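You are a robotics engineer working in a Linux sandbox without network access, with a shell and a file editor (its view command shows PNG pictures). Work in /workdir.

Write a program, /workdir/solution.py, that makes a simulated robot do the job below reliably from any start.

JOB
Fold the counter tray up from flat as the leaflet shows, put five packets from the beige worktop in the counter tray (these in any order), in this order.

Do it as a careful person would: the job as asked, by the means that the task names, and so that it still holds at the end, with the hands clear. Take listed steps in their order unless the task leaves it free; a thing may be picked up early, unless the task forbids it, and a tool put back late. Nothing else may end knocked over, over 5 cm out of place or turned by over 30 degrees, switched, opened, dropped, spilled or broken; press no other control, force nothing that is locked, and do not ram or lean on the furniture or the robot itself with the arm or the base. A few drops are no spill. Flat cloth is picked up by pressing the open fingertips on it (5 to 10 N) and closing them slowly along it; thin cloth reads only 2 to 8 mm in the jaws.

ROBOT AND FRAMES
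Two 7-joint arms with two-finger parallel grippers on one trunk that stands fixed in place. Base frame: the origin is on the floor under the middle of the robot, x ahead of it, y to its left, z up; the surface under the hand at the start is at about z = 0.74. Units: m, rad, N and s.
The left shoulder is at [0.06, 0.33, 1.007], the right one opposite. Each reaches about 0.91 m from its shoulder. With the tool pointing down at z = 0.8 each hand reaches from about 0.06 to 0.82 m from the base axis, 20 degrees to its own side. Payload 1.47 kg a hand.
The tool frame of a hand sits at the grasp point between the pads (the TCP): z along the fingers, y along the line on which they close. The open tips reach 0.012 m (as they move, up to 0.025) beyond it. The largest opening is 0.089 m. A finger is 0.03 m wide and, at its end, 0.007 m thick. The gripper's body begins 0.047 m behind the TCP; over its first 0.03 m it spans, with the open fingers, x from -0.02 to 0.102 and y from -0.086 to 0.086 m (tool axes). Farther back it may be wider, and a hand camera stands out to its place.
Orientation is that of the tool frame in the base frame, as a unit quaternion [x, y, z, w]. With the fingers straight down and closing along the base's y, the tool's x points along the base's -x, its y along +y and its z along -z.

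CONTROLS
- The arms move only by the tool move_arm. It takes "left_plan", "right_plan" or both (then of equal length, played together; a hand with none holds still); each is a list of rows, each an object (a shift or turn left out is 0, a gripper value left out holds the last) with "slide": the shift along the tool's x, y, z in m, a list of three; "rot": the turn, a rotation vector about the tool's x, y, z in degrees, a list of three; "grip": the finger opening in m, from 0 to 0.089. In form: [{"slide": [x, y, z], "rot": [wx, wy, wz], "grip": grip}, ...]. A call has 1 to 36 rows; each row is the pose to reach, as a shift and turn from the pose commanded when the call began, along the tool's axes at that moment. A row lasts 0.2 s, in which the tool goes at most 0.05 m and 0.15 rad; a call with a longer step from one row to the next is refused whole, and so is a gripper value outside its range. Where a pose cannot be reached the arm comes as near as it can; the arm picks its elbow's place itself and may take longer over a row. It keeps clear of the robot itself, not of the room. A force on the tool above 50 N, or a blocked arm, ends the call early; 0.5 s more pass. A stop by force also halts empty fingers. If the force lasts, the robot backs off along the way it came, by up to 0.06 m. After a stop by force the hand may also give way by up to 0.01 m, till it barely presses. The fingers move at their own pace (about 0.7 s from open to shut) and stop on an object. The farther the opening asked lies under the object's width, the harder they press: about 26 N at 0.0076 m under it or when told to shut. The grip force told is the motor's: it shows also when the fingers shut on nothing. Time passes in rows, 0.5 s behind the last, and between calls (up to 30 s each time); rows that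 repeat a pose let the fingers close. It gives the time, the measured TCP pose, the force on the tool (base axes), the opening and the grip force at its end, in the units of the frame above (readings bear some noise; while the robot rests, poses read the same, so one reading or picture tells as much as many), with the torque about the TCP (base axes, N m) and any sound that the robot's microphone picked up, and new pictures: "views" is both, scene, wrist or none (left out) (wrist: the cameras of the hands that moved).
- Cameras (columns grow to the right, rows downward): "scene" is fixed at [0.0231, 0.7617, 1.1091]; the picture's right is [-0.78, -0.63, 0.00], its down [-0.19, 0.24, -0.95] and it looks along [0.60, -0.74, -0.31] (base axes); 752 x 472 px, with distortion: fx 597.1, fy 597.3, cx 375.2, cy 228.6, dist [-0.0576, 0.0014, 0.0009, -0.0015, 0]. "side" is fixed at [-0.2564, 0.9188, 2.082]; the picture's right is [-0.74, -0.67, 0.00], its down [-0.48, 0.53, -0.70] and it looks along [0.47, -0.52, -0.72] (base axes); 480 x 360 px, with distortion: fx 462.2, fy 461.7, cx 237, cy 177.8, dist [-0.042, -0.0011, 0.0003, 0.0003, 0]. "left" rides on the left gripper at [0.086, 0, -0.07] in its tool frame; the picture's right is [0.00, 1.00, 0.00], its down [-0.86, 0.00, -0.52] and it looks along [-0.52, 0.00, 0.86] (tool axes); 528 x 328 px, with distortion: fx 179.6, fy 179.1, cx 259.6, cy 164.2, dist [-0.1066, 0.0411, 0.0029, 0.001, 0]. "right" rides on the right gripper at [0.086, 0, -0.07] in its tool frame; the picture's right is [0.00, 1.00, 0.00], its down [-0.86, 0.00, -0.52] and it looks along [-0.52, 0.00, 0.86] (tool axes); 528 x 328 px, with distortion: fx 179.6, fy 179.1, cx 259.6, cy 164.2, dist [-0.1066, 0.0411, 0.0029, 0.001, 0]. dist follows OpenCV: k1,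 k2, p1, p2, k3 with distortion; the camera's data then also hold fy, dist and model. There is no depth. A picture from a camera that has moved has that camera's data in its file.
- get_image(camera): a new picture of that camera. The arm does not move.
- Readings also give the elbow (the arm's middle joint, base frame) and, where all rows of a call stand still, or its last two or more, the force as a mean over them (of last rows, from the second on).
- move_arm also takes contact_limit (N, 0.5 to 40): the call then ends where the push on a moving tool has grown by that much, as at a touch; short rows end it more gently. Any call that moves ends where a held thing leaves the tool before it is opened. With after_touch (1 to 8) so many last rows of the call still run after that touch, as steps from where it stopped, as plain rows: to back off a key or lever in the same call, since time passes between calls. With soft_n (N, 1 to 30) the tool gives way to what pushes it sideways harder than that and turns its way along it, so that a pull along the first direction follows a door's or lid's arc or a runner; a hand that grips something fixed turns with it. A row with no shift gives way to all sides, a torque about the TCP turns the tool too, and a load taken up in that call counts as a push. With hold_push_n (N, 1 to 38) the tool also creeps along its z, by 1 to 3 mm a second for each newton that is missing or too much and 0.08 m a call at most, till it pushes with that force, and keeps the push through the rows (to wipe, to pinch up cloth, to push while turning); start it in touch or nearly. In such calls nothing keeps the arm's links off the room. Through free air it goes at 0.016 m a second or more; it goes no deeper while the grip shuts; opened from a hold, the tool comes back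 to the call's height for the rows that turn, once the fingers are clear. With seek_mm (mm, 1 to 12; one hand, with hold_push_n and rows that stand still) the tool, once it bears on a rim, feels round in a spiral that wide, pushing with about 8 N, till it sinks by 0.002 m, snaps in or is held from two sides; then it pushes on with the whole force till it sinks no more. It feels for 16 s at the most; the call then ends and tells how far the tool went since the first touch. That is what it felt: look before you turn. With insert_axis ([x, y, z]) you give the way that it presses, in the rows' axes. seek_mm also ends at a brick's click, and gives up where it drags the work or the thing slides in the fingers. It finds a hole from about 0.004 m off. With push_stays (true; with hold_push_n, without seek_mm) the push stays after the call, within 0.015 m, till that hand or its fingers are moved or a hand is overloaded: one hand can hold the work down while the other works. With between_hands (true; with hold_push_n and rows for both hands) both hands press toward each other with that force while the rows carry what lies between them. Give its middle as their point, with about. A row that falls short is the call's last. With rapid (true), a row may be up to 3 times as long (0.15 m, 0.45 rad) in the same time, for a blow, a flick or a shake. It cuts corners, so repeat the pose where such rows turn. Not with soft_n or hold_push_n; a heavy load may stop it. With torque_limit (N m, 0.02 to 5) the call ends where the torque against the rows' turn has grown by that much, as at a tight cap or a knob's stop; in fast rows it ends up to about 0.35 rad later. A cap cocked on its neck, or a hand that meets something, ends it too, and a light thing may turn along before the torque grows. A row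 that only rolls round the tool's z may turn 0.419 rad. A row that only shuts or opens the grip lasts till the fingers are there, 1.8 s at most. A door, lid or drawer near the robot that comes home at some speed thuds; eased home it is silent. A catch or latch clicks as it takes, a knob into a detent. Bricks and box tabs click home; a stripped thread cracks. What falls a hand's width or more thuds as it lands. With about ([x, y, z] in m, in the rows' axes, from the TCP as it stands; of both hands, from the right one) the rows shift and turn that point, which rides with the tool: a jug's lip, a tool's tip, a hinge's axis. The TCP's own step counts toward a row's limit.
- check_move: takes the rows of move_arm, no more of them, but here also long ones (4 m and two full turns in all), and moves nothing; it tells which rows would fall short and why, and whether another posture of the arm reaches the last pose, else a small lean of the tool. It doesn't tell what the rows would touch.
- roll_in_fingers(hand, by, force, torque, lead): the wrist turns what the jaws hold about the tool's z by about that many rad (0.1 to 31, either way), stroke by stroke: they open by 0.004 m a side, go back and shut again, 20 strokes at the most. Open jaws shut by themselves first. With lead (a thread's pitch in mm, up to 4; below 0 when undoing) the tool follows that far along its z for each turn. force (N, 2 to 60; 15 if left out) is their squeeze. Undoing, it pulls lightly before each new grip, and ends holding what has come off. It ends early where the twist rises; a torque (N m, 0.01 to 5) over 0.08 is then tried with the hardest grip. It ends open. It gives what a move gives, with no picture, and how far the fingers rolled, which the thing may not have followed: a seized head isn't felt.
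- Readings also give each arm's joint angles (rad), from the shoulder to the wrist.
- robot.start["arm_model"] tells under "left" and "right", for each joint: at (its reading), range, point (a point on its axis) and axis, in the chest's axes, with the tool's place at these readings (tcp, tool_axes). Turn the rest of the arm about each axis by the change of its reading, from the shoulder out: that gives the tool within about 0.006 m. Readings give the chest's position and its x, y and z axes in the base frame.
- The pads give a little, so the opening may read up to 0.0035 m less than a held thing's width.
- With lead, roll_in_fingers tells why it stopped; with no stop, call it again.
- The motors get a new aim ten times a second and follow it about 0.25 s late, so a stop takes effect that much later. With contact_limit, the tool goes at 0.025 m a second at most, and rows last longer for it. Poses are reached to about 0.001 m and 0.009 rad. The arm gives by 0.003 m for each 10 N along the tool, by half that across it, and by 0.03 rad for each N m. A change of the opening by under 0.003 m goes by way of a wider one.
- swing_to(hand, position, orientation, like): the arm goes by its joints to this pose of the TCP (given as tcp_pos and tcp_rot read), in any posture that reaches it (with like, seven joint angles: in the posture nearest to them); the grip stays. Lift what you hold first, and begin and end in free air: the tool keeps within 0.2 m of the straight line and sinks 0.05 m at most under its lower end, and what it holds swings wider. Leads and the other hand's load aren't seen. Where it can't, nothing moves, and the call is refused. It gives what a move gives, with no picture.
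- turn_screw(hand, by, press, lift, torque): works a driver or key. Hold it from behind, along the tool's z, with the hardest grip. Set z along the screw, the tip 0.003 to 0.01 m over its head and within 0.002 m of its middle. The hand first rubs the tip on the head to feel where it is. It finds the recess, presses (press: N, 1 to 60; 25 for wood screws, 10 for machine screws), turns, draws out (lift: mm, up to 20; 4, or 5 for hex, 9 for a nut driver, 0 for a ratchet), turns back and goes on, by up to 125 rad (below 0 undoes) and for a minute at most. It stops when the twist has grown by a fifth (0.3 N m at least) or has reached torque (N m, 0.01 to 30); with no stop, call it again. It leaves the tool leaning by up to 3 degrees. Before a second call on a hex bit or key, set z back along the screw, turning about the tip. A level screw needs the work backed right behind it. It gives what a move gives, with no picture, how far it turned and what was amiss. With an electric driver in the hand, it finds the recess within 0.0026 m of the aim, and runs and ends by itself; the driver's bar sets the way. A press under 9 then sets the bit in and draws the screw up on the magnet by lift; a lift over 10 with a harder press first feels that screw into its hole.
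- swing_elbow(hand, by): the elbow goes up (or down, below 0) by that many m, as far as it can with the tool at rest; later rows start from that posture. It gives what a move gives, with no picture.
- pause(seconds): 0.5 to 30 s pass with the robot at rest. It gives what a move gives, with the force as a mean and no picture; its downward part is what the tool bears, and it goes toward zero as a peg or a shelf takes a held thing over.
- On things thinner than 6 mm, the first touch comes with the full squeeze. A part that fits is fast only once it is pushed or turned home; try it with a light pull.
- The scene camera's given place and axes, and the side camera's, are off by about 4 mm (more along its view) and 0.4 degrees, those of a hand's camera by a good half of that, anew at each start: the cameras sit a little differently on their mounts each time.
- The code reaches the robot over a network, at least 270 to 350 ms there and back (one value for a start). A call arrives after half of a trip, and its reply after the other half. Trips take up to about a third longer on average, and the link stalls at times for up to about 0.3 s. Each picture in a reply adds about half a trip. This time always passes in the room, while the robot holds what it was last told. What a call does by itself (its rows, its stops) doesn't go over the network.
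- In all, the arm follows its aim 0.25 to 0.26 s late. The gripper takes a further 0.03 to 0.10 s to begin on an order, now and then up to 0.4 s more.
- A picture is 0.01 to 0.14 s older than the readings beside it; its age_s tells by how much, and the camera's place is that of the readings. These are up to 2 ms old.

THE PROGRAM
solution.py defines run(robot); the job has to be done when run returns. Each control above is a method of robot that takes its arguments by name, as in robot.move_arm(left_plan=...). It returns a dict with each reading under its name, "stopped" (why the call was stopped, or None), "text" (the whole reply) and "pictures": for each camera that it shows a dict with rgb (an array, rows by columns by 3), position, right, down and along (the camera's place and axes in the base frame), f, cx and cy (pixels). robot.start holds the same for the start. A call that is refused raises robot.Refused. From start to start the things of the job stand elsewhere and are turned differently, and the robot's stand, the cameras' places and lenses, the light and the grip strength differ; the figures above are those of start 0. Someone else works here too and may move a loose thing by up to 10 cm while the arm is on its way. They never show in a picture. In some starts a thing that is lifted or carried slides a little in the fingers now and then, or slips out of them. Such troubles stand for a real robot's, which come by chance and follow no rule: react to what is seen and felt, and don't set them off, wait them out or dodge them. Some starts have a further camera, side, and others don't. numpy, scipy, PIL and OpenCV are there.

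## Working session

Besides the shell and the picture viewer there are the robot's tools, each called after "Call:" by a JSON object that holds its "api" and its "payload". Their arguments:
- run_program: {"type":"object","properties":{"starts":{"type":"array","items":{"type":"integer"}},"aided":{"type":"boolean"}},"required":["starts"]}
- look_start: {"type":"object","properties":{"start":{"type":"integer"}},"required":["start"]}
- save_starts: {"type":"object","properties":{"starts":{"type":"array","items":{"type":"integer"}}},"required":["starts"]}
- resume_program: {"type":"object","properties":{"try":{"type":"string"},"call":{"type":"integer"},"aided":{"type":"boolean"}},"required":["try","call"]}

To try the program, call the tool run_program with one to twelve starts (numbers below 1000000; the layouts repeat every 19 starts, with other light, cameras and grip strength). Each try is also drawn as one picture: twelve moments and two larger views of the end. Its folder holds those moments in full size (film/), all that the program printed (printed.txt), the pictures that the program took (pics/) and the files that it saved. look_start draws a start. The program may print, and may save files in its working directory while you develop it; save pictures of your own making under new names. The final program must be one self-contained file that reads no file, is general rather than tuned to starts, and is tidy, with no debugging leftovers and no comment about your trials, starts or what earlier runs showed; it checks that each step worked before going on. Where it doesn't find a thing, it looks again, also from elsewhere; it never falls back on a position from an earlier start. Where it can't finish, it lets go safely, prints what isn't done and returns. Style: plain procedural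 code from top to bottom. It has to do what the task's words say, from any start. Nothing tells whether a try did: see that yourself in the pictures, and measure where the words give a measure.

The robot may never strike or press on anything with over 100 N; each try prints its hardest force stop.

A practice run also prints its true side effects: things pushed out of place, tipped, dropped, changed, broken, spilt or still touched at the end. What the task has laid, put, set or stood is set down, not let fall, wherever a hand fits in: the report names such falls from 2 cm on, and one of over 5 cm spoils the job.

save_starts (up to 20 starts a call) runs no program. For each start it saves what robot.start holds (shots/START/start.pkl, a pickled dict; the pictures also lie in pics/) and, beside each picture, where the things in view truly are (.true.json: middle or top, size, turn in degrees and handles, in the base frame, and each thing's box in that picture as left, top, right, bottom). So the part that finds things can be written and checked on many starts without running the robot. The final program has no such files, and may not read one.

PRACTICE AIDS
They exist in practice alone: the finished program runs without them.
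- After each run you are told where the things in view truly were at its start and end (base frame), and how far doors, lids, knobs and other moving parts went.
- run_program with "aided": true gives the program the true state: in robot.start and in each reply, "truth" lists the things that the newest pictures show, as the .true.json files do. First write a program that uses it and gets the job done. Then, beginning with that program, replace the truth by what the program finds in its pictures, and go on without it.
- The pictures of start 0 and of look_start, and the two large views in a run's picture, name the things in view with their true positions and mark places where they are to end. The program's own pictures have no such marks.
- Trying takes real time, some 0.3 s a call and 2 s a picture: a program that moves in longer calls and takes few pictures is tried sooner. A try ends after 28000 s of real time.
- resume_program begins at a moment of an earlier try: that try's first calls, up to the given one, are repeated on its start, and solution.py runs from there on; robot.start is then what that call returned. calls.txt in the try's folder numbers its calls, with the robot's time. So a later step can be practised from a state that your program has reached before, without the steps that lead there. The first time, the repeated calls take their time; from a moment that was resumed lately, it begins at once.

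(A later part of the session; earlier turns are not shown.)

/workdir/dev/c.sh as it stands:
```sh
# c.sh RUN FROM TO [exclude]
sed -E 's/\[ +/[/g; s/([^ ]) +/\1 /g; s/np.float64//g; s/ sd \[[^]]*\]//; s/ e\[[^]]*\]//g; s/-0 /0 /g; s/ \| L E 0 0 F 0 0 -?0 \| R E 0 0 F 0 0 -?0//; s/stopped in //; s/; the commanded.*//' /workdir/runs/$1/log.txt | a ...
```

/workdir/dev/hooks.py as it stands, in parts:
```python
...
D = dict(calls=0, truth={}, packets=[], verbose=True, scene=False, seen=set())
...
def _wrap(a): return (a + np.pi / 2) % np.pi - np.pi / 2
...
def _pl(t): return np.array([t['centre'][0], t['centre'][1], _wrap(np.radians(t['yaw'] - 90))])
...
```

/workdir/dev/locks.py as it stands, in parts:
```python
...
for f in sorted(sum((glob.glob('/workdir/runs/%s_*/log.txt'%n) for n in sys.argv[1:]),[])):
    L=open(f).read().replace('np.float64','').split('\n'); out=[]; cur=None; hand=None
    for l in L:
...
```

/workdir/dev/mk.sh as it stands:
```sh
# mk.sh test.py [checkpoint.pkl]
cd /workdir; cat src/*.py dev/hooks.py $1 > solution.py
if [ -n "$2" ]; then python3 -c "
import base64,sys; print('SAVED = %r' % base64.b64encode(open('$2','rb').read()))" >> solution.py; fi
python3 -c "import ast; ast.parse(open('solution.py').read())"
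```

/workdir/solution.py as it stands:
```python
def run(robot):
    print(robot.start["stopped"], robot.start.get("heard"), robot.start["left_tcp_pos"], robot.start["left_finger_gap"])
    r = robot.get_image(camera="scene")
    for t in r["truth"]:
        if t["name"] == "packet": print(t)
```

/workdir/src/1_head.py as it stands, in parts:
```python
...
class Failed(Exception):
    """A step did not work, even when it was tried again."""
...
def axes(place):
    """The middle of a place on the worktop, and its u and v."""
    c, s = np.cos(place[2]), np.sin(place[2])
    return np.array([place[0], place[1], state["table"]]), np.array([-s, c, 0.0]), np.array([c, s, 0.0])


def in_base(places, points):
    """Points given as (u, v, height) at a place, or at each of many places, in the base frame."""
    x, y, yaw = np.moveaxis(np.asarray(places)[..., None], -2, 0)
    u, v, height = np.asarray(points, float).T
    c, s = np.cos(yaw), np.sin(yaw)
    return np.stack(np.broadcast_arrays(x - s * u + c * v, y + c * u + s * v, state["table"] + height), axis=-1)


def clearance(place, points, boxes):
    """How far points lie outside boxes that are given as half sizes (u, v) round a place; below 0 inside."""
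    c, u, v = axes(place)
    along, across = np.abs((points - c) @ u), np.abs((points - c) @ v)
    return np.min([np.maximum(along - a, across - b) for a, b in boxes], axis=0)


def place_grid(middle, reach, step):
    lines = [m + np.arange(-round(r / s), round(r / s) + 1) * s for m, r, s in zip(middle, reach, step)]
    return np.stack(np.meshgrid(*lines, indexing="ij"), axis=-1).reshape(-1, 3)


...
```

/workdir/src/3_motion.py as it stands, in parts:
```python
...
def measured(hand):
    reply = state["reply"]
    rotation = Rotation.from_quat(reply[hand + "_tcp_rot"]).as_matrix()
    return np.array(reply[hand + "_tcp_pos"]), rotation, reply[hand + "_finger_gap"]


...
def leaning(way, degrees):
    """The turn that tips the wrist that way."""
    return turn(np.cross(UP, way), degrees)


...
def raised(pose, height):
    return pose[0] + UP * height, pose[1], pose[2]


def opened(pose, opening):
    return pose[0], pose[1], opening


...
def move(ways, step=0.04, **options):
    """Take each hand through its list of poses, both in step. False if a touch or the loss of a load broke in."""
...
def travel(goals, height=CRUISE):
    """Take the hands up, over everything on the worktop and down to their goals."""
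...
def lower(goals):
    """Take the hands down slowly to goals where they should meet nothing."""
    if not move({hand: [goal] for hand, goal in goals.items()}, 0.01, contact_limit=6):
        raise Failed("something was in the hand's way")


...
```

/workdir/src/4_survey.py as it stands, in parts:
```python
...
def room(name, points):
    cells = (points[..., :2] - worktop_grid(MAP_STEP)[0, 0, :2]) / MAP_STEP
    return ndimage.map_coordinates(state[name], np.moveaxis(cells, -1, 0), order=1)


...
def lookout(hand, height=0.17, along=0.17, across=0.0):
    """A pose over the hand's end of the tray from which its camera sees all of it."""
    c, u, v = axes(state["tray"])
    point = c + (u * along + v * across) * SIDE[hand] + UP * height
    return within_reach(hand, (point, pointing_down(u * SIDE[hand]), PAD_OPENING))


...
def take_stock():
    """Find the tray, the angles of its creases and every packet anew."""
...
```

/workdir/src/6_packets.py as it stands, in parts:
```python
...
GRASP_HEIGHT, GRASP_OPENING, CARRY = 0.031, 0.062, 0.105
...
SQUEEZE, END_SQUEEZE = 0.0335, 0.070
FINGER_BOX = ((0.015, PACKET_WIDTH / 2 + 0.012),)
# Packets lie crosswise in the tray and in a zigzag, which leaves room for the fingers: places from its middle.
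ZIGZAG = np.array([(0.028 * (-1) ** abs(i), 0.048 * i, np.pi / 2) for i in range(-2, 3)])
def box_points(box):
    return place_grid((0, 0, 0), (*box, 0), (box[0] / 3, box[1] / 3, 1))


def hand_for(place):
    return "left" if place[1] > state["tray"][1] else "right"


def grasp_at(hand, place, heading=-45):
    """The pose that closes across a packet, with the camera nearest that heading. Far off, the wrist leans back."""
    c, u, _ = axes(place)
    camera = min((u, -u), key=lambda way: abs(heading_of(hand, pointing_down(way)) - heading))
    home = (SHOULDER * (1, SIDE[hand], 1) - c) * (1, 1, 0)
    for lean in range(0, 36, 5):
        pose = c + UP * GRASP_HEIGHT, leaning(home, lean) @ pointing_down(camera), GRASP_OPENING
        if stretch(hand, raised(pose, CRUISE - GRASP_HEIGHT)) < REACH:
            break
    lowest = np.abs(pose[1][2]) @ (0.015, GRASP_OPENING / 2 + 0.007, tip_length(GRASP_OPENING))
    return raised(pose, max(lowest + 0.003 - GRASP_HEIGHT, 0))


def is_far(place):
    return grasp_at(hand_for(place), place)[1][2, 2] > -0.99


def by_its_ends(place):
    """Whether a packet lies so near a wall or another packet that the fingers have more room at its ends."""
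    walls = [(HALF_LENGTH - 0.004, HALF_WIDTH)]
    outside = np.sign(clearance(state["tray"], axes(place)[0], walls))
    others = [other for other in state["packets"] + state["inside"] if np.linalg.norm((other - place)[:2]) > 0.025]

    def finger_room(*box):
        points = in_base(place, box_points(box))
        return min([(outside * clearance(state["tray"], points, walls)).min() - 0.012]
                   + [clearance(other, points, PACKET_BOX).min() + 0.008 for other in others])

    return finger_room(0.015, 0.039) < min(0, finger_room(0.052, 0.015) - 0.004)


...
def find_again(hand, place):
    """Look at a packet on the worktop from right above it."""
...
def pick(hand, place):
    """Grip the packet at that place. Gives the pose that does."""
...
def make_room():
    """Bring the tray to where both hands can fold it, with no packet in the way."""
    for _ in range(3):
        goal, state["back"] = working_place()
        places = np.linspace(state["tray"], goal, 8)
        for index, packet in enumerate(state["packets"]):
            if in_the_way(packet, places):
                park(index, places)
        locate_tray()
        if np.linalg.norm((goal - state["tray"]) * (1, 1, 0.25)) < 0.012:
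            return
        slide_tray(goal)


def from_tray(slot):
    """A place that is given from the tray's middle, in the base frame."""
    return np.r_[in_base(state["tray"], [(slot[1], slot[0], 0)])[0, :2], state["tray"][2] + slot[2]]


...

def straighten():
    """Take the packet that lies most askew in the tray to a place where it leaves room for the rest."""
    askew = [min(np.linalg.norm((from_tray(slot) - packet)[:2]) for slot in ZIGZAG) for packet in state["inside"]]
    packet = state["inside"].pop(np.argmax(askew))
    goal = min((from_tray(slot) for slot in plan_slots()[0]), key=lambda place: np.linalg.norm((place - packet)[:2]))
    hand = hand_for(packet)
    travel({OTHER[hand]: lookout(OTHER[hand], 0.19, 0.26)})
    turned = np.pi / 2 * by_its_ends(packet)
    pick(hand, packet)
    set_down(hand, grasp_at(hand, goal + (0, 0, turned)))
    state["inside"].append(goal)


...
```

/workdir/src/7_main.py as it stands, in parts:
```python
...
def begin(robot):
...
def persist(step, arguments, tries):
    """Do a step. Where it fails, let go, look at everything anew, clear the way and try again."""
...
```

```bash
cd /workdir; python3 - <<'E'
p='src/6_packets.py'; s=open(p).read()
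def rep(a,b):
    global s
    assert s.count(a)==1, (a, s.count(a)); s=s.replace(a,b)
rep('''def straighten():
    """Take the packet that lies most askew in the tray to a place where it leaves room for the rest."""
    askew = [min(np.linalg.norm((from_tray(slot) - packet)[:2]) for slot in ZIGZAG) for packet in state["inside"]]
    packet = state["inside"].pop(np.argmax(askew))
''','''def askew(packet):
    """How far a packet in the tray is from the nearest place of the zigzag."""
    return min(np.linalg.norm((from_tray(slot) - packet)[:2]) for slot in ZIGZAG)


def lay_flat(packet):
    """Brush over a packet in the tray, just above the rim. If it leans on a wall, it tips over to where there is room."""
    def room_ahead(place):
        points = in_base(place, box_points((PACKET_WIDTH / 2, 0.025)) + (0, 0.06, 0))
        return min([-clearance(state["tray"], points, FLOOR).max()]
                   + [clearance(other, points, PACKET_BOX).min() for other in state["inside"] if other is not packet])

    place = max(place_grid(packet, (0, 0, np.pi), (1, 1, np.pi / 12)), key=room_ahead)
    hand, way = hand_for(packet), axes(place)[2]
    position, rotation, _ = raised(grasp_at(hand, place), WALL + 0.004)
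    start, end = ((position + way * along, rotation, 0.0) for along in (-0.055, 0.035))
    step_aside(OTHER[hand])
    travel({hand: raised(start, 0.04)})
    lower({hand: start})
    move({hand: [end]}, 0.005, contact_limit=4)
    move({hand: [raised(state["aim"][hand], 0.04)]})


def straighten():
    """Take the packet that lies most askew in the tray to a place where it leaves room for the rest."""
    packet = state["inside"].pop(np.argmax([askew(other) for other in state["inside"]]))
''')
s=s.replace("    travel({OTHER[hand]: lookout(OTHER[hand], 0.19, 0.26)})\n","    step_aside(OTHER[hand])\n")
rep('''def grasp_at(hand, place, heading=-45):''','''def step_aside(hand):
    travel({hand: lookout(hand, 0.19, 0.26)})


def grasp_at(hand, place, heading=-45):''')
rep('''    walls = [(HALF_LENGTH - 0.004, HALF_WIDTH)]
    outside = np.sign(clearance(state["tray"], axes(place)[0], walls))''','''    outside = np.sign(clearance(state["tray"], axes(place)[0], FLOOR))''')
rep('''(outside * clearance(state["tray"], points, walls))''','''(outside * clearance(state["tray"], points, FLOOR))''')
rep('''FINGER_BOX = ((0.015, PACKET_WIDTH / 2 + 0.012),)
''','''FINGER_BOX, FLOOR = ((0.015, PACKET_WIDTH / 2 + 0.012),), ((HALF_LENGTH - 0.004, HALF_WIDTH),)
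''')
rep('''    for index, packet in enumerate(state["packets"]):
        if is_far(packet)''','''    fallen = [packet for packet in state["inside"] if askew(packet) > 0.012]
    for packet in fallen:
        lay_flat(packet)
    if fallen:
        take_stock()
    for index, packet in enumerate(state["packets"]):
        if is_far(packet)''')
open(p,'w').write(s)
E
grep -n "FLOOR" src/*.py | head; grep "== " runs/147_start213/log.txt | cut -c1-40,100-200; ls runs/147_start213/cp_*
cat > dev/t8.py <<'E'
D['dump'] = False; D['dump_inside'] = False
def true_packets(tag):
    seen = []
    for cam in ('scene',):
        r = state['robot'].get_image(camera=cam)
        c, u, v = axes(_pl(D['truth']['counter tray']))
        for t in r['truth']:
            if t['name'] == 'packet':
                d = np.array(t['centre']) - c
                if abs(d @ u) < 0.22 and abs(d @ v) < 0.15: seen.append('(u%.0f v%.0f z%.0f yaw%.0f tilt%s)' % (1000 * d @ u, 1000 * d @ v, 1000 * d[2], np.degrees(_wrap(_pl(t)[2] - state['tray'][2])), t['tilt']))
    log('TRUE', tag, D['calls'], *seen); print('TRUE', tag, *seen)
_lay_flat = lay_flat
def lay_flat(packet):
    c, u, v = axes(state['tray']); d = np.r_[packet[:2], c[2]] - c
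    true_packets('before lay (u%.0f v%.0f)' % (1000 * d @ u, 1000 * d @ v)); _lay_flat(packet); true_packets('after lay')
def run(robot):
    begin(robot); state['done_steps'] = 0
    state['aim'] = {h: measured(h) for h in HANDS}
    state['robot'].get_image(camera='scene'); state['tray'] = _pl(D['truth']['counter tray'])
    try:
        let_go2 = _let_go(); take_stock()
        persist(fill_tray, (), 12)
        print('done')
    except Failed as e: print('FAILED', e)
    true_packets('end')
E
```

```text
src/6_packets.py:7:FINGER_BOX, FLOOR = ((0.015, PACKET_WIDTH / 2 + 0.012),), ((HALF_LENGTH - 0.004, HALF_WIDTH),)
src/6_packets.py:43:    outside = np.sign(clearance(state["tray"], axes(place)[0], FLOOR))
src/6_packets.py:48:        return min([(outside * clearance(state["tray"], points, FLOOR)).min() - 0.012]
src/6_packets.py:230:        return min([-clearance(state["tray"], points, FLOOR).max()]
== g W 0 0 | L E ? 0 F 0 0 0 | R E 0 0 F
== make_room W 0 0 | L E 0 0 F 0 -0 -0 |
== fold_walls W 87 88 | L E -11 -13 F 0 
== make_room W 87 88 | L E -11 -13 F 0 0
== fold_ears('left',) W 82 84 | L E 90 8
== fold_ears('right',) W 83 84 | L E 90 
== fold_end('left',) W 86 84 | L E 90 90
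== fold_end('right',) W 86 86 | L E 90 9
== fill_tray W 86 86 | L E 90 90 F 90 95
runs/147_start213/cp_12.pkl
runs/147_start213/cp_172.pkl
runs/147_start213/cp_195.pkl
runs/147_start213/cp_217.pkl
runs/147_start213/cp_237.pkl
runs/147_start213/cp_286.pkl
runs/147_start213/cp_337.pkl
runs/147_start213/cp_416.pkl
runs/147_start213/cp_58.pkl
```

```bash
cd /workdir; sh dev/mk.sh dev/t8.py runs/147_start213/cp_337.pkl
```

```text
(no output)
```

Call:
{"api": "resume_program", "payload": {"try": "136_start213", "call": 414, "aided": true}}

```text
start 213: the program ran to its end; ended at 987 s after 72 calls; force stops 0; side effects: taster was dropped, not set down; packet was let fall 7 cm into its place; picture: runs/149_start213/film.png
truly, at the start (base frame, m): counter tray middle [0.581, -0.022, 0.741], turned 68.0 degrees; packet middle [0.441, 0.365, 0.76], turned -97.0 degrees; counter tray inside top [0.577, -0.02, 0.743], turned 68.0 degrees; packet middle [0.719, -0.268, 0.76], turned -93.0 degrees; packet middle [0.7, 0.298, 0.76], turned -86.0 degrees; packet middle [0.51, -0.358, 0.76], turned -98.0 degrees; packet middle [0.509, 0.263, 0.76], turned -64.0 degrees; counter tray left front ear middle [0.606, -0.231, 0.741], turned to 0.0 degrees (shut 90.0, open 0.0); counter tray left wall top middle [0.502, -0.216, 0.741], turned to 0.0 degrees (shut 90.0, open 0.0); counter tray left inner wall middle [0.491, -0.243, 0.741], turned to 0.0 degrees (shut 90.0, open 0.0); counter tray left outer wall middle [0.513, -0.188, 0.741], turned to 0.0 degrees (shut 90.0, open 0.0); counter tray right back ear middle [0.555, 0.187, 0.741], turned to 0.0 degrees (shut 90.0, open 0.0); counter tray left back ear middle [0.417, -0.154, 0.741],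 turned to 0.0 degrees (shut 90.0, open 0.0); counter tray back wall middle [0.485, 0.017, 0.741], turned to 0.0 degrees (shut 90.0, open 0.0); counter tray front wall middle [0.676, -0.06, 0.741], turned to 0.0 degrees (shut 90.0, open 0.0); counter tray right outer wall middle [0.648, 0.145, 0.741], turned to 0.0 degrees (shut 90.0, open 0.0)
truly, at the end (base frame, m): counter tray middle [0.526, -0.013, 0.741], turned 75.0 degrees; packet middle [0.51, 0.036, 0.763], turned 159.0 degrees; counter tray inside top [0.522, -0.012, 0.743], turned 75.0 degrees; packet middle [0.552, -0.021, 0.763], turned 167.0 degrees; packet middle [0.482, -0.051, 0.763], turned -15.0 degrees; packet middle [0.524, -0.113, 0.763], turned -15.0 degrees; packet middle [0.576, 0.071, 0.763], turned 165.0 degrees; counter tray right wall top middle [0.566, 0.132, 0.794], turned to 94.1 degrees (shut 90.0, open 0.0); counter tray left wall top middle [0.486, -0.158, 0.794], turned to 91.0 degrees (shut 90.0, open 0.0); counter tray right back ear middle [0.523, 0.144, 0.769], turned to 89.6 degrees (shut 90.0, open 0.0); counter tray left back ear middle [0.443, -0.146, 0.769], turned to 89.6 degrees (shut 90.0, open 0.0); counter tray right inner wall middle [0.565, 0.128, 0.768], turned to 85.1 degrees (shut 90.0, open 0.0); counter tray left inner wall middle [0.487, -0.154, 0.768], turned to 88.2 degrees (shut 90.0, open 0.0); counter tray right outer wall middle [0.567, 0.135, 0.768], turned to 89.5 degrees (shut 90.0, open 0.0); counter tray left outer wall middle [0.485, -0.161, 0.768], turned to 89.4 degrees (shut 90.0, open 0.0); counter tray right front ear middle [0.608, 0.12, 0.769], turned to 89.6 degrees (shut 90.0, open 0.0)
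truly, parts that move: counter tray left front ear turns from 90 (shut) to 0 (open) degrees: 0 at the start, 0 to 89.6 on the way, 89.6 at the end; counter tray left wall top turns from 90 (shut) to 0 (open) degrees: 0 at the start, 0 to 91 on the way, 91 at the end; counter tray left inner wall turns from 90 (shut) to 0 (open) degrees: 0 at the start, 0 to 88.2 on the way, 88.2 at the end; counter tray left outer wall turns from 90 (shut) to 0 (open) degrees: 0 at the start, 0 to 89.4 on the way, 89.4 at the end; counter tray right back ear turns from 90 (shut) to 0 (open) degrees: 0 at the start, 0 to 89.6 on the way, 89.6 at the end; counter tray left back ear turns from 90 (shut) to 0 (open) degrees: 0 at the start, 0 to 89.6 on the way, 89.6 at the end; counter tray back wall turns from 90 (shut) to 0 (open) degrees: 0 at the start, 0 to 86.1 on the way, 86.1 at the end; counter tray front wall turns from 90 (shut) to 0 (open) degrees: 0 at the start, 0 to 86.8 on the way, 86.8 at the end
done
TRUE end (u43 v-28 z23 yaw84 tilt0) (u-1 v27 z23 yaw-88 tilt0) (u-48 v-33 z23 yaw-90 tilt0) (u-97 v24 z23 yaw-90 tilt0) (u94 v27 z23 yaw-90 tilt0)
```

```bash
cd /workdir; sed -E 's/ e\[[^]]*\]//g; s/np.float64//g; s/W [0-9?]+ [0-9?]+ \|.*//; s/the commanded.*//' runs/149_start213/log.txt | cut -c1-170 | head -40; head -12 runs/149_start213/calls.txt; cat runs/149_start213/printed.txt
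```

```text
   340 let_go:10 l f[0 -1 0] g52.8/0 
   341 let_go:14 l f[0 0 -1] g52.3/0 
   342 let_go:14 r f[-1 0 -1] g56.1/0 
  located 345 [525 -13 -15] err [-0.8  0.4 -0.4] share 1.00 sd [0.7 0.4 0.2] wall-1=86 wall1=86 || 
  inside 2 [-3 -4 -2] [0 3 2]
  stock 2 [ 511 -356   -7] [537 349  28] [443 363  -8]
  slots 0.000 [ 28 -96  90] [-28  48  90] [28 96 90]
  slots 0.000 [ 28 -96  90] [-28  48  90] [28 96 90]
   365 lower:2 r f[0 0 1] g62.2/0 
   366 pick:7 r f[0 0 0] g38.7/13 
  confirmed err [-1.4 -0.4 -0.2] share 1.00 sd [0.4 0.4 0.2]
      STOP 371 stopped in row 16 (right hand): the force on the tool changed by as much as was asked; 
   371 set_down:5 r f[-1 0 0] g38.7/12 
   372 set_down:11 r f[1 0 -1] g48.5/0 
   373 set_down:13 r f[-1 1 0] g48.5/0 
   379 lower:2 l f[0 0 -1] g61.6/0 
   380 pick:7 l f[0 0 0] g38.8/13 
  confirmed err [-1.5 -1.3 -0.6] share 0.99 sd [0.6 0.3 0.2]
      STOP 385 stopped in row 16 (left hand): the force on the tool changed by as much as was asked; 
   385 set_down:5 l f[0 0 0] g38.8/13 
   386 set_down:11 l f[1 0 1] g48.0/0 
   387 set_down:13 l f[0 0 0] g48.0/0 
   393 lower:2 l f[0 0 -1] g61.9/0 
   394 pick:7 l f[0 0 2] g38.2/13 
  confirmed err [-1.2 -0.4 -0.4] share 0.99 sd [0.6 0.4 0.3]
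      STOP 400 stopped in row 16 (left hand): the force on the tool changed by as much as was asked; 
   400 set_down:5 l f[0 1 -1] g38.2/13 
   401 set_down:11 l f[0 0 0] g47.6/0 
   402 set_down:13 l f[0 0 0] g47.6/0 
  located 405 [525 -12 -15] err [-1.   0.6 -0.5] share 1.00 sd [0.7 0.5 0.2] wall-1=86 wall1=85 || 
  inside 5 [1 3 1] [-1  1 -1] [-1 -3 -1] [0 2 0] [-1  2 -4]
== fill_tray 
TRUE end 409 (u43 v-28 z23 yaw84 tilt0) (u-1 v27 z23 yaw-88 tilt0) (u-48 v-33 z23 yaw-90 tilt0) (u-97 v24 z23 yaw-90 tilt0) (u94 v27 z23 yaw-90 tilt0)
1 2.7 s move_arm
2 3.1 s get_image
3 3.6 s get_image
4 7.4 s move_arm
5 7.7 s get_image
6 8.3 s get_image
7 12.2 s move_arm
8 12.6 s get_image
9 13.1 s get_image
10 16.9 s move_arm
11 17.2 s get_image
12 17.7 s get_image
done
TRUE end (u43 v-28 z23 yaw84 tilt0) (u-1 v27 z23 yaw-88 tilt0) (u-48 v-33 z23 yaw-90 tilt0) (u-97 v24 z23 yaw-90 tilt0) (u94 v27 z23 yaw-90 tilt0)
```

View /workdir/runs/149_start213/film.png

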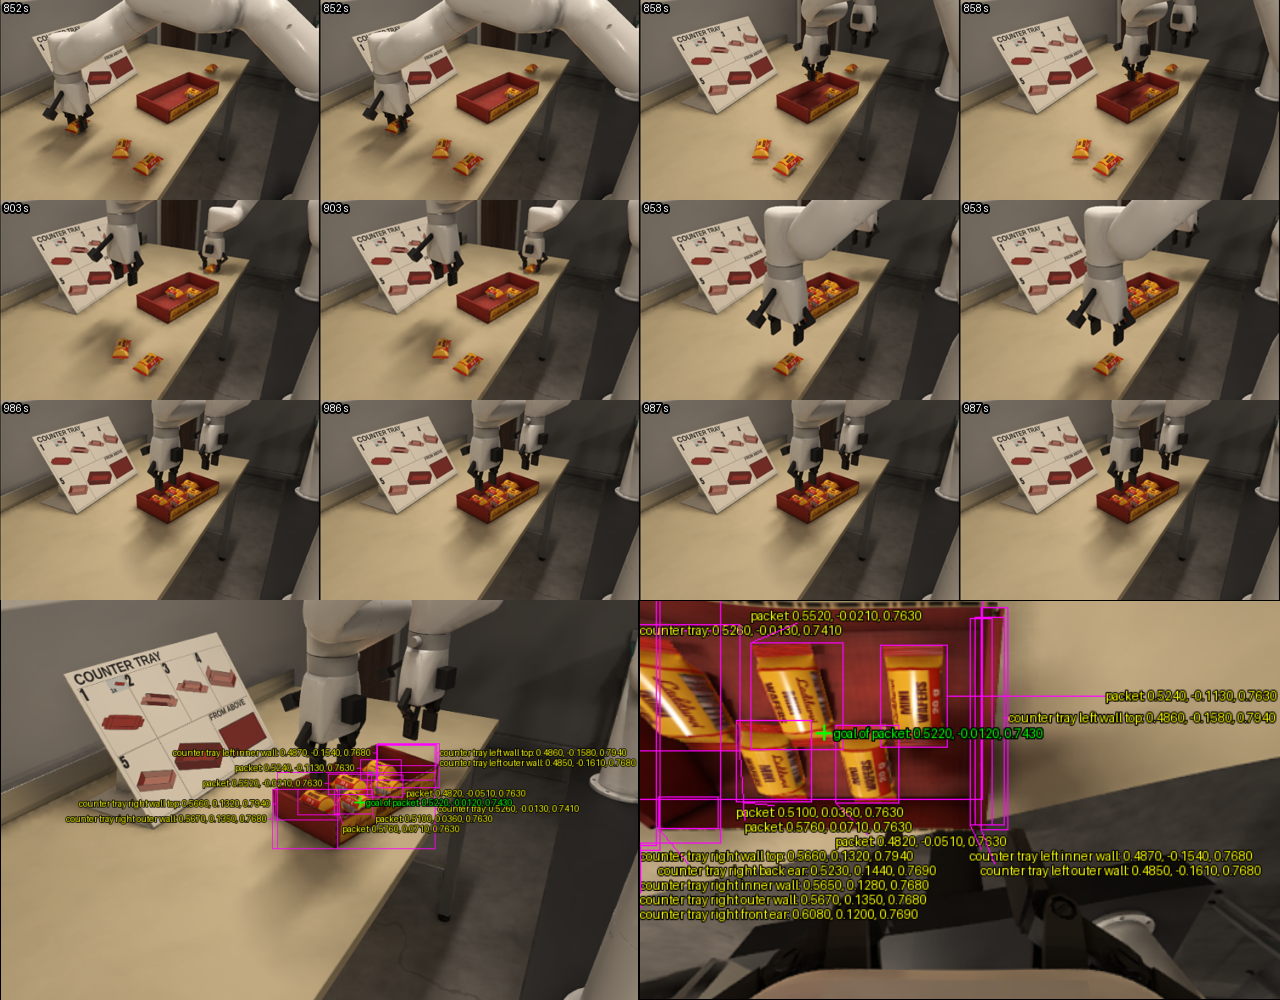

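```bash
cd /workdir; python3 - <<'E'
s=open('dev/t8.py').read()
s=s[:s.index('def run(robot):')]
s+='''
def drop(hand):
    u, v, yaw = DROPS.pop(0)
    pose = opened(raised(grasp_at(hand, from_tray((v / 1000, u / 1000, np.radians(yaw)))), CARRY - GRASP_HEIGHT - 0.008), state['aim'][hand][2])
    travel({hand: pose}, CARRY)
    move({hand: [opened(pose, 0.07)] * 3}); state['taken'] = {}
    move({hand: [opened(raised(pose, 0.04), 0.07)]})
    true_packets('dropped %s' % ((u, v, yaw),))
_stow = stow
def stow(hand, packet, slot):
    if DROPS and DROPS[0] is None: DROPS.pop(0)
    elif DROPS:
        step_aside(OTHER[hand]); pick(hand, find_again(hand, packet)); drop(hand); raise Failed('test drop')
    _stow(hand, packet, slot)
def run(robot):
    begin(robot); state['done_steps'] = 0
    state['aim'] = {h: measured(h) for h in HANDS}
    state['robot'].get_image(camera='scene'); state['tray'] = _pl(D['truth']['counter tray'])
    try:
        if state['reply']['left_gripper_force'] > 3:
            state['aim']['left'] = opened(state['aim']['left'], 0.03); drop('left')
        take_stock()
        persist(fill_tray, (), 12)
        print('done')
    except Failed as e: print('FAILED', e)
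    true_packets('end')
'''
open('dev/t8.py','w').write(s)
E
cat > dev/drops.sh <<'E'
cd /workdir; (cat dev/t8.py; echo "DROPS = $1") > tmp/t8x.py; sh dev/mk.sh tmp/t8x.py runs/147_start213/cp_337.pkl
E
sh dev/drops.sh "[(122, 50, 45), (-110, 58, 90)]"
```

```text
(no output)
```

Call:
{"api": "resume_program", "payload": {"try": "136_start213", "call": 414, "aided": true}}

```text
start 213: the program ran to its end; ended at 1118 s after 153 calls; force stops 0; side effects: taster was dropped, not set down; taster was dropped, not set down; packet was let fall 6 cm into its place; packet was let fall 5 cm into its place; picture: runs/150_start213/film.png
truly, at the start (base frame, m): counter tray middle [0.581, -0.022, 0.741], turned 68.0 degrees; packet middle [0.441, 0.365, 0.76], turned -97.0 degrees; counter tray inside top [0.577, -0.02, 0.743], turned 68.0 degrees; packet middle [0.719, -0.268, 0.76], turned -93.0 degrees; packet middle [0.7, 0.298, 0.76], turned -86.0 degrees; packet middle [0.51, -0.358, 0.76], turned -98.0 degrees; packet middle [0.509, 0.263, 0.76], turned -64.0 degrees; counter tray left front ear middle [0.606, -0.231, 0.741], turned to 0.0 degrees (shut 90.0, open 0.0); counter tray left wall top middle [0.502, -0.216, 0.741], turned to 0.0 degrees (shut 90.0, open 0.0); counter tray left inner wall middle [0.491, -0.243, 0.741], turned to 0.0 degrees (shut 90.0, open 0.0); counter tray left outer wall middle [0.513, -0.188, 0.741], turned to 0.0 degrees (shut 90.0, open 0.0); counter tray right back ear middle [0.555, 0.187, 0.741], turned to 0.0 degrees (shut 90.0, open 0.0); counter tray left back ear middle [0.417, -0.154, 0.741], turned to 0.0 degrees (shut 90.0, open 0.0); counter tray back wall middle [0.485, 0.017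, 0.741], turned to 0.0 degrees (shut 90.0, open 0.0); counter tray front wall middle [0.676, -0.06, 0.741], turned to 0.0 degrees (shut 90.0, open 0.0); counter tray right outer wall middle [0.648, 0.145, 0.741], turned to 0.0 degrees (shut 90.0, open 0.0)
truly, at the end (base frame, m): counter tray middle [0.526, -0.013, 0.741], turned 75.0 degrees; packet middle [0.553, -0.033, 0.763], turned -110.0 degrees; counter tray inside top [0.522, -0.012, 0.743], turned 75.0 degrees; packet middle [0.559, 0.05, 0.763], turned -50.0 degrees; packet middle [0.482, -0.05, 0.763], turned -15.0 degrees; packet middle [0.542, -0.133, 0.772], turned -15.0 degrees; packet middle [0.505, 0.016, 0.763], turned -105.0 degrees; counter tray right wall top middle [0.566, 0.132, 0.794], turned to 94.1 degrees (shut 90.0, open 0.0); counter tray left wall top middle [0.486, -0.158, 0.794], turned to 91.0 degrees (shut 90.0, open 0.0); counter tray right back ear middle [0.524, 0.144, 0.769], turned to 89.6 degrees (shut 90.0, open 0.0); counter tray left back ear middle [0.444, -0.146, 0.769], turned to 89.6 degrees (shut 90.0, open 0.0); counter tray right inner wall middle [0.565, 0.128, 0.768], turned to 85.1 degrees (shut 90.0, open 0.0); counter tray left inner wall middle [0.487, -0.154, 0.768], turned to 88.2 degrees (shut 90.0, open 0.0); counter tray right outer wall middle [0.567, 0.135, 0.768], turned to 89.5 degrees (shut 90.0, open 0.0); counter tray left outer wall middle [0.485, -0.161, 0.768], turned to 89.4 degrees (shut 90.0, open 0.0); counter tray right front ear middle [0.608, 0.12, 0.769], turned to 89.6 degrees (shut 90.0, open 0.0)
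truly, parts that move: counter tray left front ear turns from 90 (shut) to 0 (open) degrees: 0 at the start, 0 to 89.6 on the way, 89.6 at the end; counter tray left wall top turns from 90 (shut) to 0 (open) degrees: 0 at the start, 0 to 91 on the way, 91 at the end; counter tray left inner wall turns from 90 (shut) to 0 (open) degrees: 0 at the start, 0 to 88.2 on the way, 88.2 at the end; counter tray left outer wall turns from 90 (shut) to 0 (open) degrees: 0 at the start, 0 to 89.4 on the way, 89.4 at the end; counter tray right back ear turns from 90 (shut) to 0 (open) degrees: 0 at the start, 0 to 89.6 on the way, 89.6 at the end; counter tray left back ear turns from 90 (shut) to 0 (open) degrees: 0 at the start, 0 to 89.6 on the way, 89.6 at the end; counter tray back wall turns from 90 (shut) to 0 (open) degrees: 0 at the start, 0 to 86.1 on the way, 86.1 at the end; counter tray front wall turns from 90 (shut) to 0 (open) degrees: 0 at the start, 0 to 86.8 on the way, 86.8 at the end
TRUE dropped (122, 50, 45) (u69 v15 z23 yaw56 tilt150) (u-47 v-33 z23 yaw-90 tilt0)
TRUE before lay (u65 v12) (u69 v15 z23 yaw57 tilt150) (u-47 v-33 z23 yaw-89 tilt0)
TRUE after lay (u69 v15 z23 yaw57 tilt150) (u-47 v-33 z23 yaw-89 tilt0)
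TRUE dropped (-110, 58, 90) (u69 v15 z23 yaw56 tilt150) (u-47 v-33 z23 yaw-90 tilt0) (u-112 v47 z32 yaw-90 tilt47)
TRUE before lay (u69 v16) (u69 v15 z23 yaw56 tilt150) (u-47 v-33 z23 yaw-90 tilt0) (u-112 v47 z32 yaw-90 tilt47)
TRUE after lay (u69 v15 z23 yaw56 tilt150) (u-47 v-33 z23 yaw-90 tilt0) (u-112 v47 z32 yaw-90 tilt47)
TRUE before lay (u-109 v55) (u69 v15 z23 yaw56 tilt150) (u-47 v-33 z23 yaw-90 tilt0) (u-112 v47 z32 yaw-90 tilt47)
TRUE after lay (u69 v15 z23 yaw56 tilt150) (u-47 v-33 z23 yaw-90 tilt0) (u-112 v47 z32 yaw-90 tilt47)
done
TRUE end (u-12 v31 z23 yaw-4 tilt0) (u69 v16 z23 yaw56 tilt150) (u-47 v-33 z23 yaw-89 tilt0) (u-112 v47 z32 yaw-89 tilt47) (u23 v-28 z23 yaw1 tilt0)
```

```bash
cd /workdir; python3 - <<'E'
p='src/6_packets.py'; s=open(p).read()
def rep(a,b):
    global s
    assert s.count(a)==1, (a, s.count(a)); s=s.replace(a,b)
rep('''def askew(packet):
    """How far a packet in the tray is from the nearest place of the zigzag."""
    return min(np.linalg.norm((from_tray(slot) - packet)[:2]) for slot in ZIGZAG)


''','')
rep('''    packet = state["inside"].pop(np.argmax([askew(other) for other in state["inside"]]))
''','''    askew = [min(np.linalg.norm((from_tray(slot) - packet)[:2]) for slot in ZIGZAG) for packet in state["inside"]]
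    packet = state["inside"].pop(np.argmax(askew))
''')
rep('''    fallen = [packet for packet in state["inside"] if askew(packet) > 0.012]
    for packet in fallen:
        lay_flat(packet)
    if fallen:
''','''    at_a_wall = [packet for packet in state["inside"] if clearance(state["tray"], axes(packet)[0], FLOOR) > -PACKET_LENGTH / 2]
    for packet in at_a_wall:
        lay_flat(packet)
    if at_a_wall:
''')
open(p,'w').write(s)
s=open('dev/t8.py').read()
rep('''    u, v, yaw = DROPS.pop(0)
''','''    u, v, yaw, *tilt = DROPS.pop(0)
''')
rep('''    travel({hand: pose}, CARRY)
''','''    if tilt:
        place = from_tray((v / 1000, u / 1000, np.radians(yaw))); c, along, _ = axes(place)
        inward = along * np.sign(along @ (axes(state['tray'])[0] - c))
        R = leaning(inward, tilt[0]) @ pose[1]
        pose = (c + UP * tilt[1] / 1000 - R[:, 2] * 0.011, R, pose[2])
        travel({hand: raised(pose, 0.05)}, CARRY + 0.03); move({hand: [pose]}, 0.005, contact_limit=3); pose = state['aim'][hand]
    else: travel({hand: pose}, CARRY)
''')
rep("move({hand: [opened(pose, 0.07)] * 3})","move({hand: [opened(pose, 0.055)] * 3})")
rep("raised(pose, 0.04), 0.07)","raised(pose, 0.06), 0.055)")
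open('dev/t8.py','w').write(s)
E
sh dev/drops.sh "[(124, 60, 70), (-122, 63, 90), (135, -10, 0)]"
```

```text
(no output)
```

Call:
{"api": "resume_program", "payload": {"try": "136_start213", "call": 414, "aided": true}}

```text
start 213: the program ran to its end; ended at 1238 s after 217 calls; force stops 0; side effects: taster was dropped, not set down; packet was let fall 4 cm into its place; packet was let fall 5 cm into its place; packet was let fall 4 cm into its place; picture: runs/151_start213/film.png
truly, at the start (base frame, m): counter tray middle [0.581, -0.022, 0.741], turned 68.0 degrees; packet middle [0.441, 0.365, 0.76], turned -97.0 degrees; counter tray inside top [0.577, -0.02, 0.743], turned 68.0 degrees; packet middle [0.719, -0.268, 0.76], turned -93.0 degrees; packet middle [0.7, 0.298, 0.76], turned -86.0 degrees; packet middle [0.51, -0.358, 0.76], turned -98.0 degrees; packet middle [0.509, 0.263, 0.76], turned -64.0 degrees; counter tray left front ear middle [0.606, -0.231, 0.741], turned to 0.0 degrees (shut 90.0, open 0.0); counter tray left wall top middle [0.502, -0.216, 0.741], turned to 0.0 degrees (shut 90.0, open 0.0); counter tray left inner wall middle [0.491, -0.243, 0.741], turned to 0.0 degrees (shut 90.0, open 0.0); counter tray left outer wall middle [0.513, -0.188, 0.741], turned to 0.0 degrees (shut 90.0, open 0.0); counter tray right back ear middle [0.555, 0.187, 0.741], turned to 0.0 degrees (shut 90.0, open 0.0); counter tray left back ear middle [0.417, -0.154, 0.741], turned to 0.0 degrees (shut 90.0, open 0.0); counter tray back wall middle [0.485, 0.017, 0.741], turned to 0.0 degrees (shut 90.0, open 0.0); counter tray front wall middle [0.676, -0.06, 0.741], turned to 0.0 degrees (shut 90.0, open 0.0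); counter tray right outer wall middle [0.648, 0.145, 0.741], turned to 0.0 degrees (shut 90.0, open 0.0)
truly, at the end (base frame, m): counter tray middle [0.526, -0.013, 0.741], turned 75.0 degrees; packet middle [0.546, 0.106, 0.779], turned -105.0 degrees; counter tray inside top [0.522, -0.012, 0.743], turned 75.0 degrees; packet middle [0.599, 0.086, 0.771], turned 165.0 degrees; packet middle [0.482, -0.05, 0.763], turned -15.0 degrees; packet middle [0.54, -0.143, 0.772], turned -15.0 degrees; packet middle [0.512, 0.041, 0.763], turned 165.0 degrees; counter tray right wall top middle [0.566, 0.132, 0.794], turned to 94.1 degrees (shut 90.0, open 0.0); counter tray left wall top middle [0.486, -0.158, 0.794], turned to 91.0 degrees (shut 90.0, open 0.0); counter tray right back ear middle [0.523, 0.144, 0.769], turned to 89.6 degrees (shut 90.0, open 0.0); counter tray left back ear middle [0.444, -0.146, 0.769], turned to 89.6 degrees (shut 90.0, open 0.0); counter tray right inner wall middle [0.565, 0.128, 0.768], turned to 85.1 degrees (shut 90.0, open 0.0); counter tray left inner wall middle [0.487, -0.154, 0.768], turned to 88.2 degrees (shut 90.0, open 0.0); counter tray right outer wall middle [0.567, 0.135, 0.768], turned to 89.5 degrees (shut 90.0, open 0.0); counter tray left outer wall middle [0.485, -0.161, 0.768], turned to 89.4 degrees (shut 90.0, open 0.0); counter tray right front ear middle [0.608, 0.12, 0.769], turned to 89.6 degrees (shut 90.0, open 0.0)
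truly, parts that move: counter tray left front ear turns from 90 (shut) to 0 (open) degrees: 0 at the start, 0 to 89.6 on the way, 89.6 at the end; counter tray left wall top turns from 90 (shut) to 0 (open) degrees: 0 at the start, 0 to 91 on the way, 91 at the end; counter tray left inner wall turns from 90 (shut) to 0 (open) degrees: 0 at the start, 0 to 88.2 on the way, 88.2 at the end; counter tray left outer wall turns from 90 (shut) to 0 (open) degrees: 0 at the start, 0 to 89.4 on the way, 89.4 at the end; counter tray right back ear turns from 90 (shut) to 0 (open) degrees: 0 at the start, 0 to 89.6 on the way, 89.6 at the end; counter tray left back ear turns from 90 (shut) to 0 (open) degrees: 0 at the start, 0 to 89.6 on the way, 89.6 at the end; counter tray back wall turns from 90 (shut) to 0 (open) degrees: 0 at the start, 0 to 86.1 on the way, 86.1 at the end; counter tray front wall turns from 90 (shut) to 0 (open) degrees: 0 at the start, 0 to 86.8 on the way, 86.8 at the end
TRUE dropped (124, 60, 70) (u115 v45 z31 yaw-90 tilt32) (u-47 v-33 z23 yaw-90 tilt0)
TRUE before lay (u112 v52) (u115 v45 z31 yaw-90 tilt32) (u-47 v-33 z23 yaw-90 tilt0)
TRUE after lay (u115 v45 z31 yaw-90 tilt32) (u-47 v-33 z23 yaw-90 tilt0)
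TRUE dropped (-122, 63, 90) (u115 v45 z31 yaw-90 tilt32) (u-47 v-33 z23 yaw-90 tilt0) (u-122 v47 z32 yaw-90 tilt45)
TRUE before lay (u113 v52) (u115 v45 z31 yaw-90 tilt32) (u-47 v-33 z23 yaw-90 tilt0) (u-122 v47 z32 yaw-90 tilt45)
TRUE after lay (u115 v45 z31 yaw-90 tilt32) (u-47 v-33 z23 yaw-90 tilt0) (u-122 v47 z32 yaw-90 tilt45)
TRUE before lay (u-121 v55) (u115 v45 z31 yaw-90 tilt32) (u-47 v-33 z23 yaw-90 tilt0) (u-122 v47 z32 yaw-90 tilt45)
TRUE after lay (u115 v45 z31 yaw-90 tilt32) (u-47 v-33 z23 yaw-90 tilt0) (u-122 v47 z32 yaw-90 tilt45)
TRUE dropped (135, -10, 0) (u120 v-11 z39 yaw-1 tilt71) (u115 v45 z31 yaw-90 tilt32) (u-47 v-33 z23 yaw-90 tilt0) (u-122 v47 z32 yaw-90 tilt45)
TRUE before lay (u112 v53) (u120 v-11 z39 yaw-1 tilt71) (u115 v45 z31 yaw-90 tilt32) (u-47 v-33 z23 yaw-90 tilt0) (u-122 v47 z32 yaw-90 tilt45)
TRUE after lay (u120 v-11 z39 yaw-1 tilt71) (u115 v45 z31 yaw-90 tilt32) (u-47 v-33 z23 yaw-90 tilt0) (u-122 v47 z32 yaw-90 tilt45)
TRUE before lay (u-121 v56) (u120 v-11 z39 yaw-1 tilt71) (u115 v45 z31 yaw-90 tilt32) (u-47 v-33 z23 yaw-90 tilt0) (u-122 v47 z32 yaw-90 tilt45)
TRUE after lay (u120 v-11 z39 yaw-1 tilt71) (u115 v45 z31 yaw-90 tilt32) (u-47 v-33 z23 yaw-90 tilt0) (u-122 v47 z32 yaw-90 tilt45)
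TRUE before lay (u130 v-29) (u120 v-11 z39 yaw-1 tilt71) (u115 v45 z31 yaw-90 tilt32) (u-47 v-33 z23 yaw-90 tilt0) (u-122 v47 z32 yaw-90 tilt45)
TRUE after lay (u120 v-11 z39 yaw0 tilt71) (u115 v45 z31 yaw-90 tilt32) (u-47 v-33 z23 yaw-90 tilt0) (u-122 v47 z32 yaw-90 tilt45)
done
TRUE end (u120 v-11 z39 yaw0 tilt71) (u115 v45 z31 yaw-90 tilt32) (u-47 v-33 z23 yaw-90 tilt0) (u-122 v47 z32 yaw-90 tilt45) (u49 v-27 z23 yaw-90 tilt0)
```

```bash
cd /workdir; ls; ls src src_bak13 dev; wc -l src/*.py; cat dev/final.sh; diff -r src src_bak13
```

```text
dev
pics
runs
shots
solution.py
src
src_bak1
src_bak10
src_bak11
src_bak12
src_bak13
src_bak2
src_bak3
src_bak4
src_bak5
src_bak6
src_bak7
src_bak8
src_bak9
start0
tmp
dev:
c.sh
clean_129.py
clean_136.py
clear.py
drops.sh
e0.py
e1.py
e10.py
e11.py
e12.py
e13.py
e14.py
e15.py
e16.py
e17.py
e18.py
e2.py
e3.py
e4.py
e5.py
e6.py
e7.py
e8.py
e9.py
ends.sh
final.sh
fitk.py
full.py
hooks.py
inside.py
kin.py
l2.sh
last.sh
lg.sh
lib.py
locks.py
mk.sh
pries.py
replay.py
short.sh
showfit.py
t.py
t1.py
t2.py
t3.py
t4.py
t5.py
t6.py
t7.py
t8.py
tile.py
topview.py

src:
1_head.py
2_vision.py
3_motion.py
4_survey.py
5_fold.py
6_packets.py
7_main.py

src_bak13:
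1_head.py
2_vision.py
3_motion.py
4_survey.py
5_fold.py
6_packets.py
7_main.py
  128 src/1_head.py
  261 src/2_vision.py
  216 src/3_motion.py
  140 src/4_survey.py
  308 src/5_fold.py
  287 src/6_packets.py
   65 src/7_main.py
 1405 total
cd /workdir
python3 - <<'PY'
import glob, ast
parts = [open(f).read().strip("\n") for f in sorted(glob.glob("src/*.py"))]
text = "\n\n\n".join(parts) + "\n"
ast.parse(text)
open("solution.py", "w").write(text)
PY
diff -r src/6_packets.py src_bak13/6_packets.py
7c7
< FINGER_BOX, FLOOR = ((0.015, PACKET_WIDTH / 2 + 0.012),), ((HALF_LENGTH - 0.004, HALF_WIDTH),)
---
> FINGER_BOX = ((0.015, PACKET_WIDTH / 2 + 0.012),)
20,23d19
< def step_aside(hand):
<     travel({hand: lookout(hand, 0.19, 0.26)})
< 
< 
43c39,40
<     outside = np.sign(clearance(state["tray"], axes(place)[0], FLOOR))
---
>     walls = [(HALF_LENGTH - 0.004, HALF_WIDTH)]
>     outside = np.sign(clearance(state["tray"], axes(place)[0], walls))
48c45
<         return min([(outside * clearance(state["tray"], points, FLOOR)).min() - 0.012]
---
>         return min([(outside * clearance(state["tray"], points, walls)).min() - 0.012]
221,238d217
< def lay_flat(packet):
<     """Brush over a packet in the tray, just above the rim. If it leans on a wall, it tips over to where there is room."""
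<     def room_ahead(place):
<         points = in_base(place, box_points((PACKET_WIDTH / 2, 0.025)) + (0, 0.06, 0))
<         return min([-clearance(state["tray"], points, FLOOR).max()]
<                    + [clearance(other, points, PACKET_BOX).min() for other in state["inside"] if other is not packet])
< 
<     place = max(place_grid(packet, (0, 0, np.pi), (1, 1, np.pi / 12)), key=room_ahead)
<     hand, way = hand_for(packet), axes(place)[2]
<     position, rotation, _ = raised(grasp_at(hand, place), WALL + 0.004)
<     start, end = ((position + way * along, rotation, 0.0) for along in (-0.055, 0.035))
<     step_aside(OTHER[hand])
<     travel({hand: raised(start, 0.04)})
<     lower({hand: start})
<     move({hand: [end]}, 0.005, contact_limit=4)
<     move({hand: [raised(state["aim"][hand], 0.04)]})
< 
< 
245c224
<     step_aside(OTHER[hand])
---
>     travel({OTHER[hand]: lookout(OTHER[hand], 0.19, 0.26)})
254c233
<     step_aside(OTHER[hand])
---
>     travel({OTHER[hand]: lookout(OTHER[hand], 0.19, 0.26)})
267,271d245
<     at_a_wall = [packet for packet in state["inside"] if clearance(state["tray"], axes(packet)[0], FLOOR) > -PACKET_LENGTH / 2]
<     for packet in at_a_wall:
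<         lay_flat(packet)
<     if at_a_wall:
<         take_stock()
```

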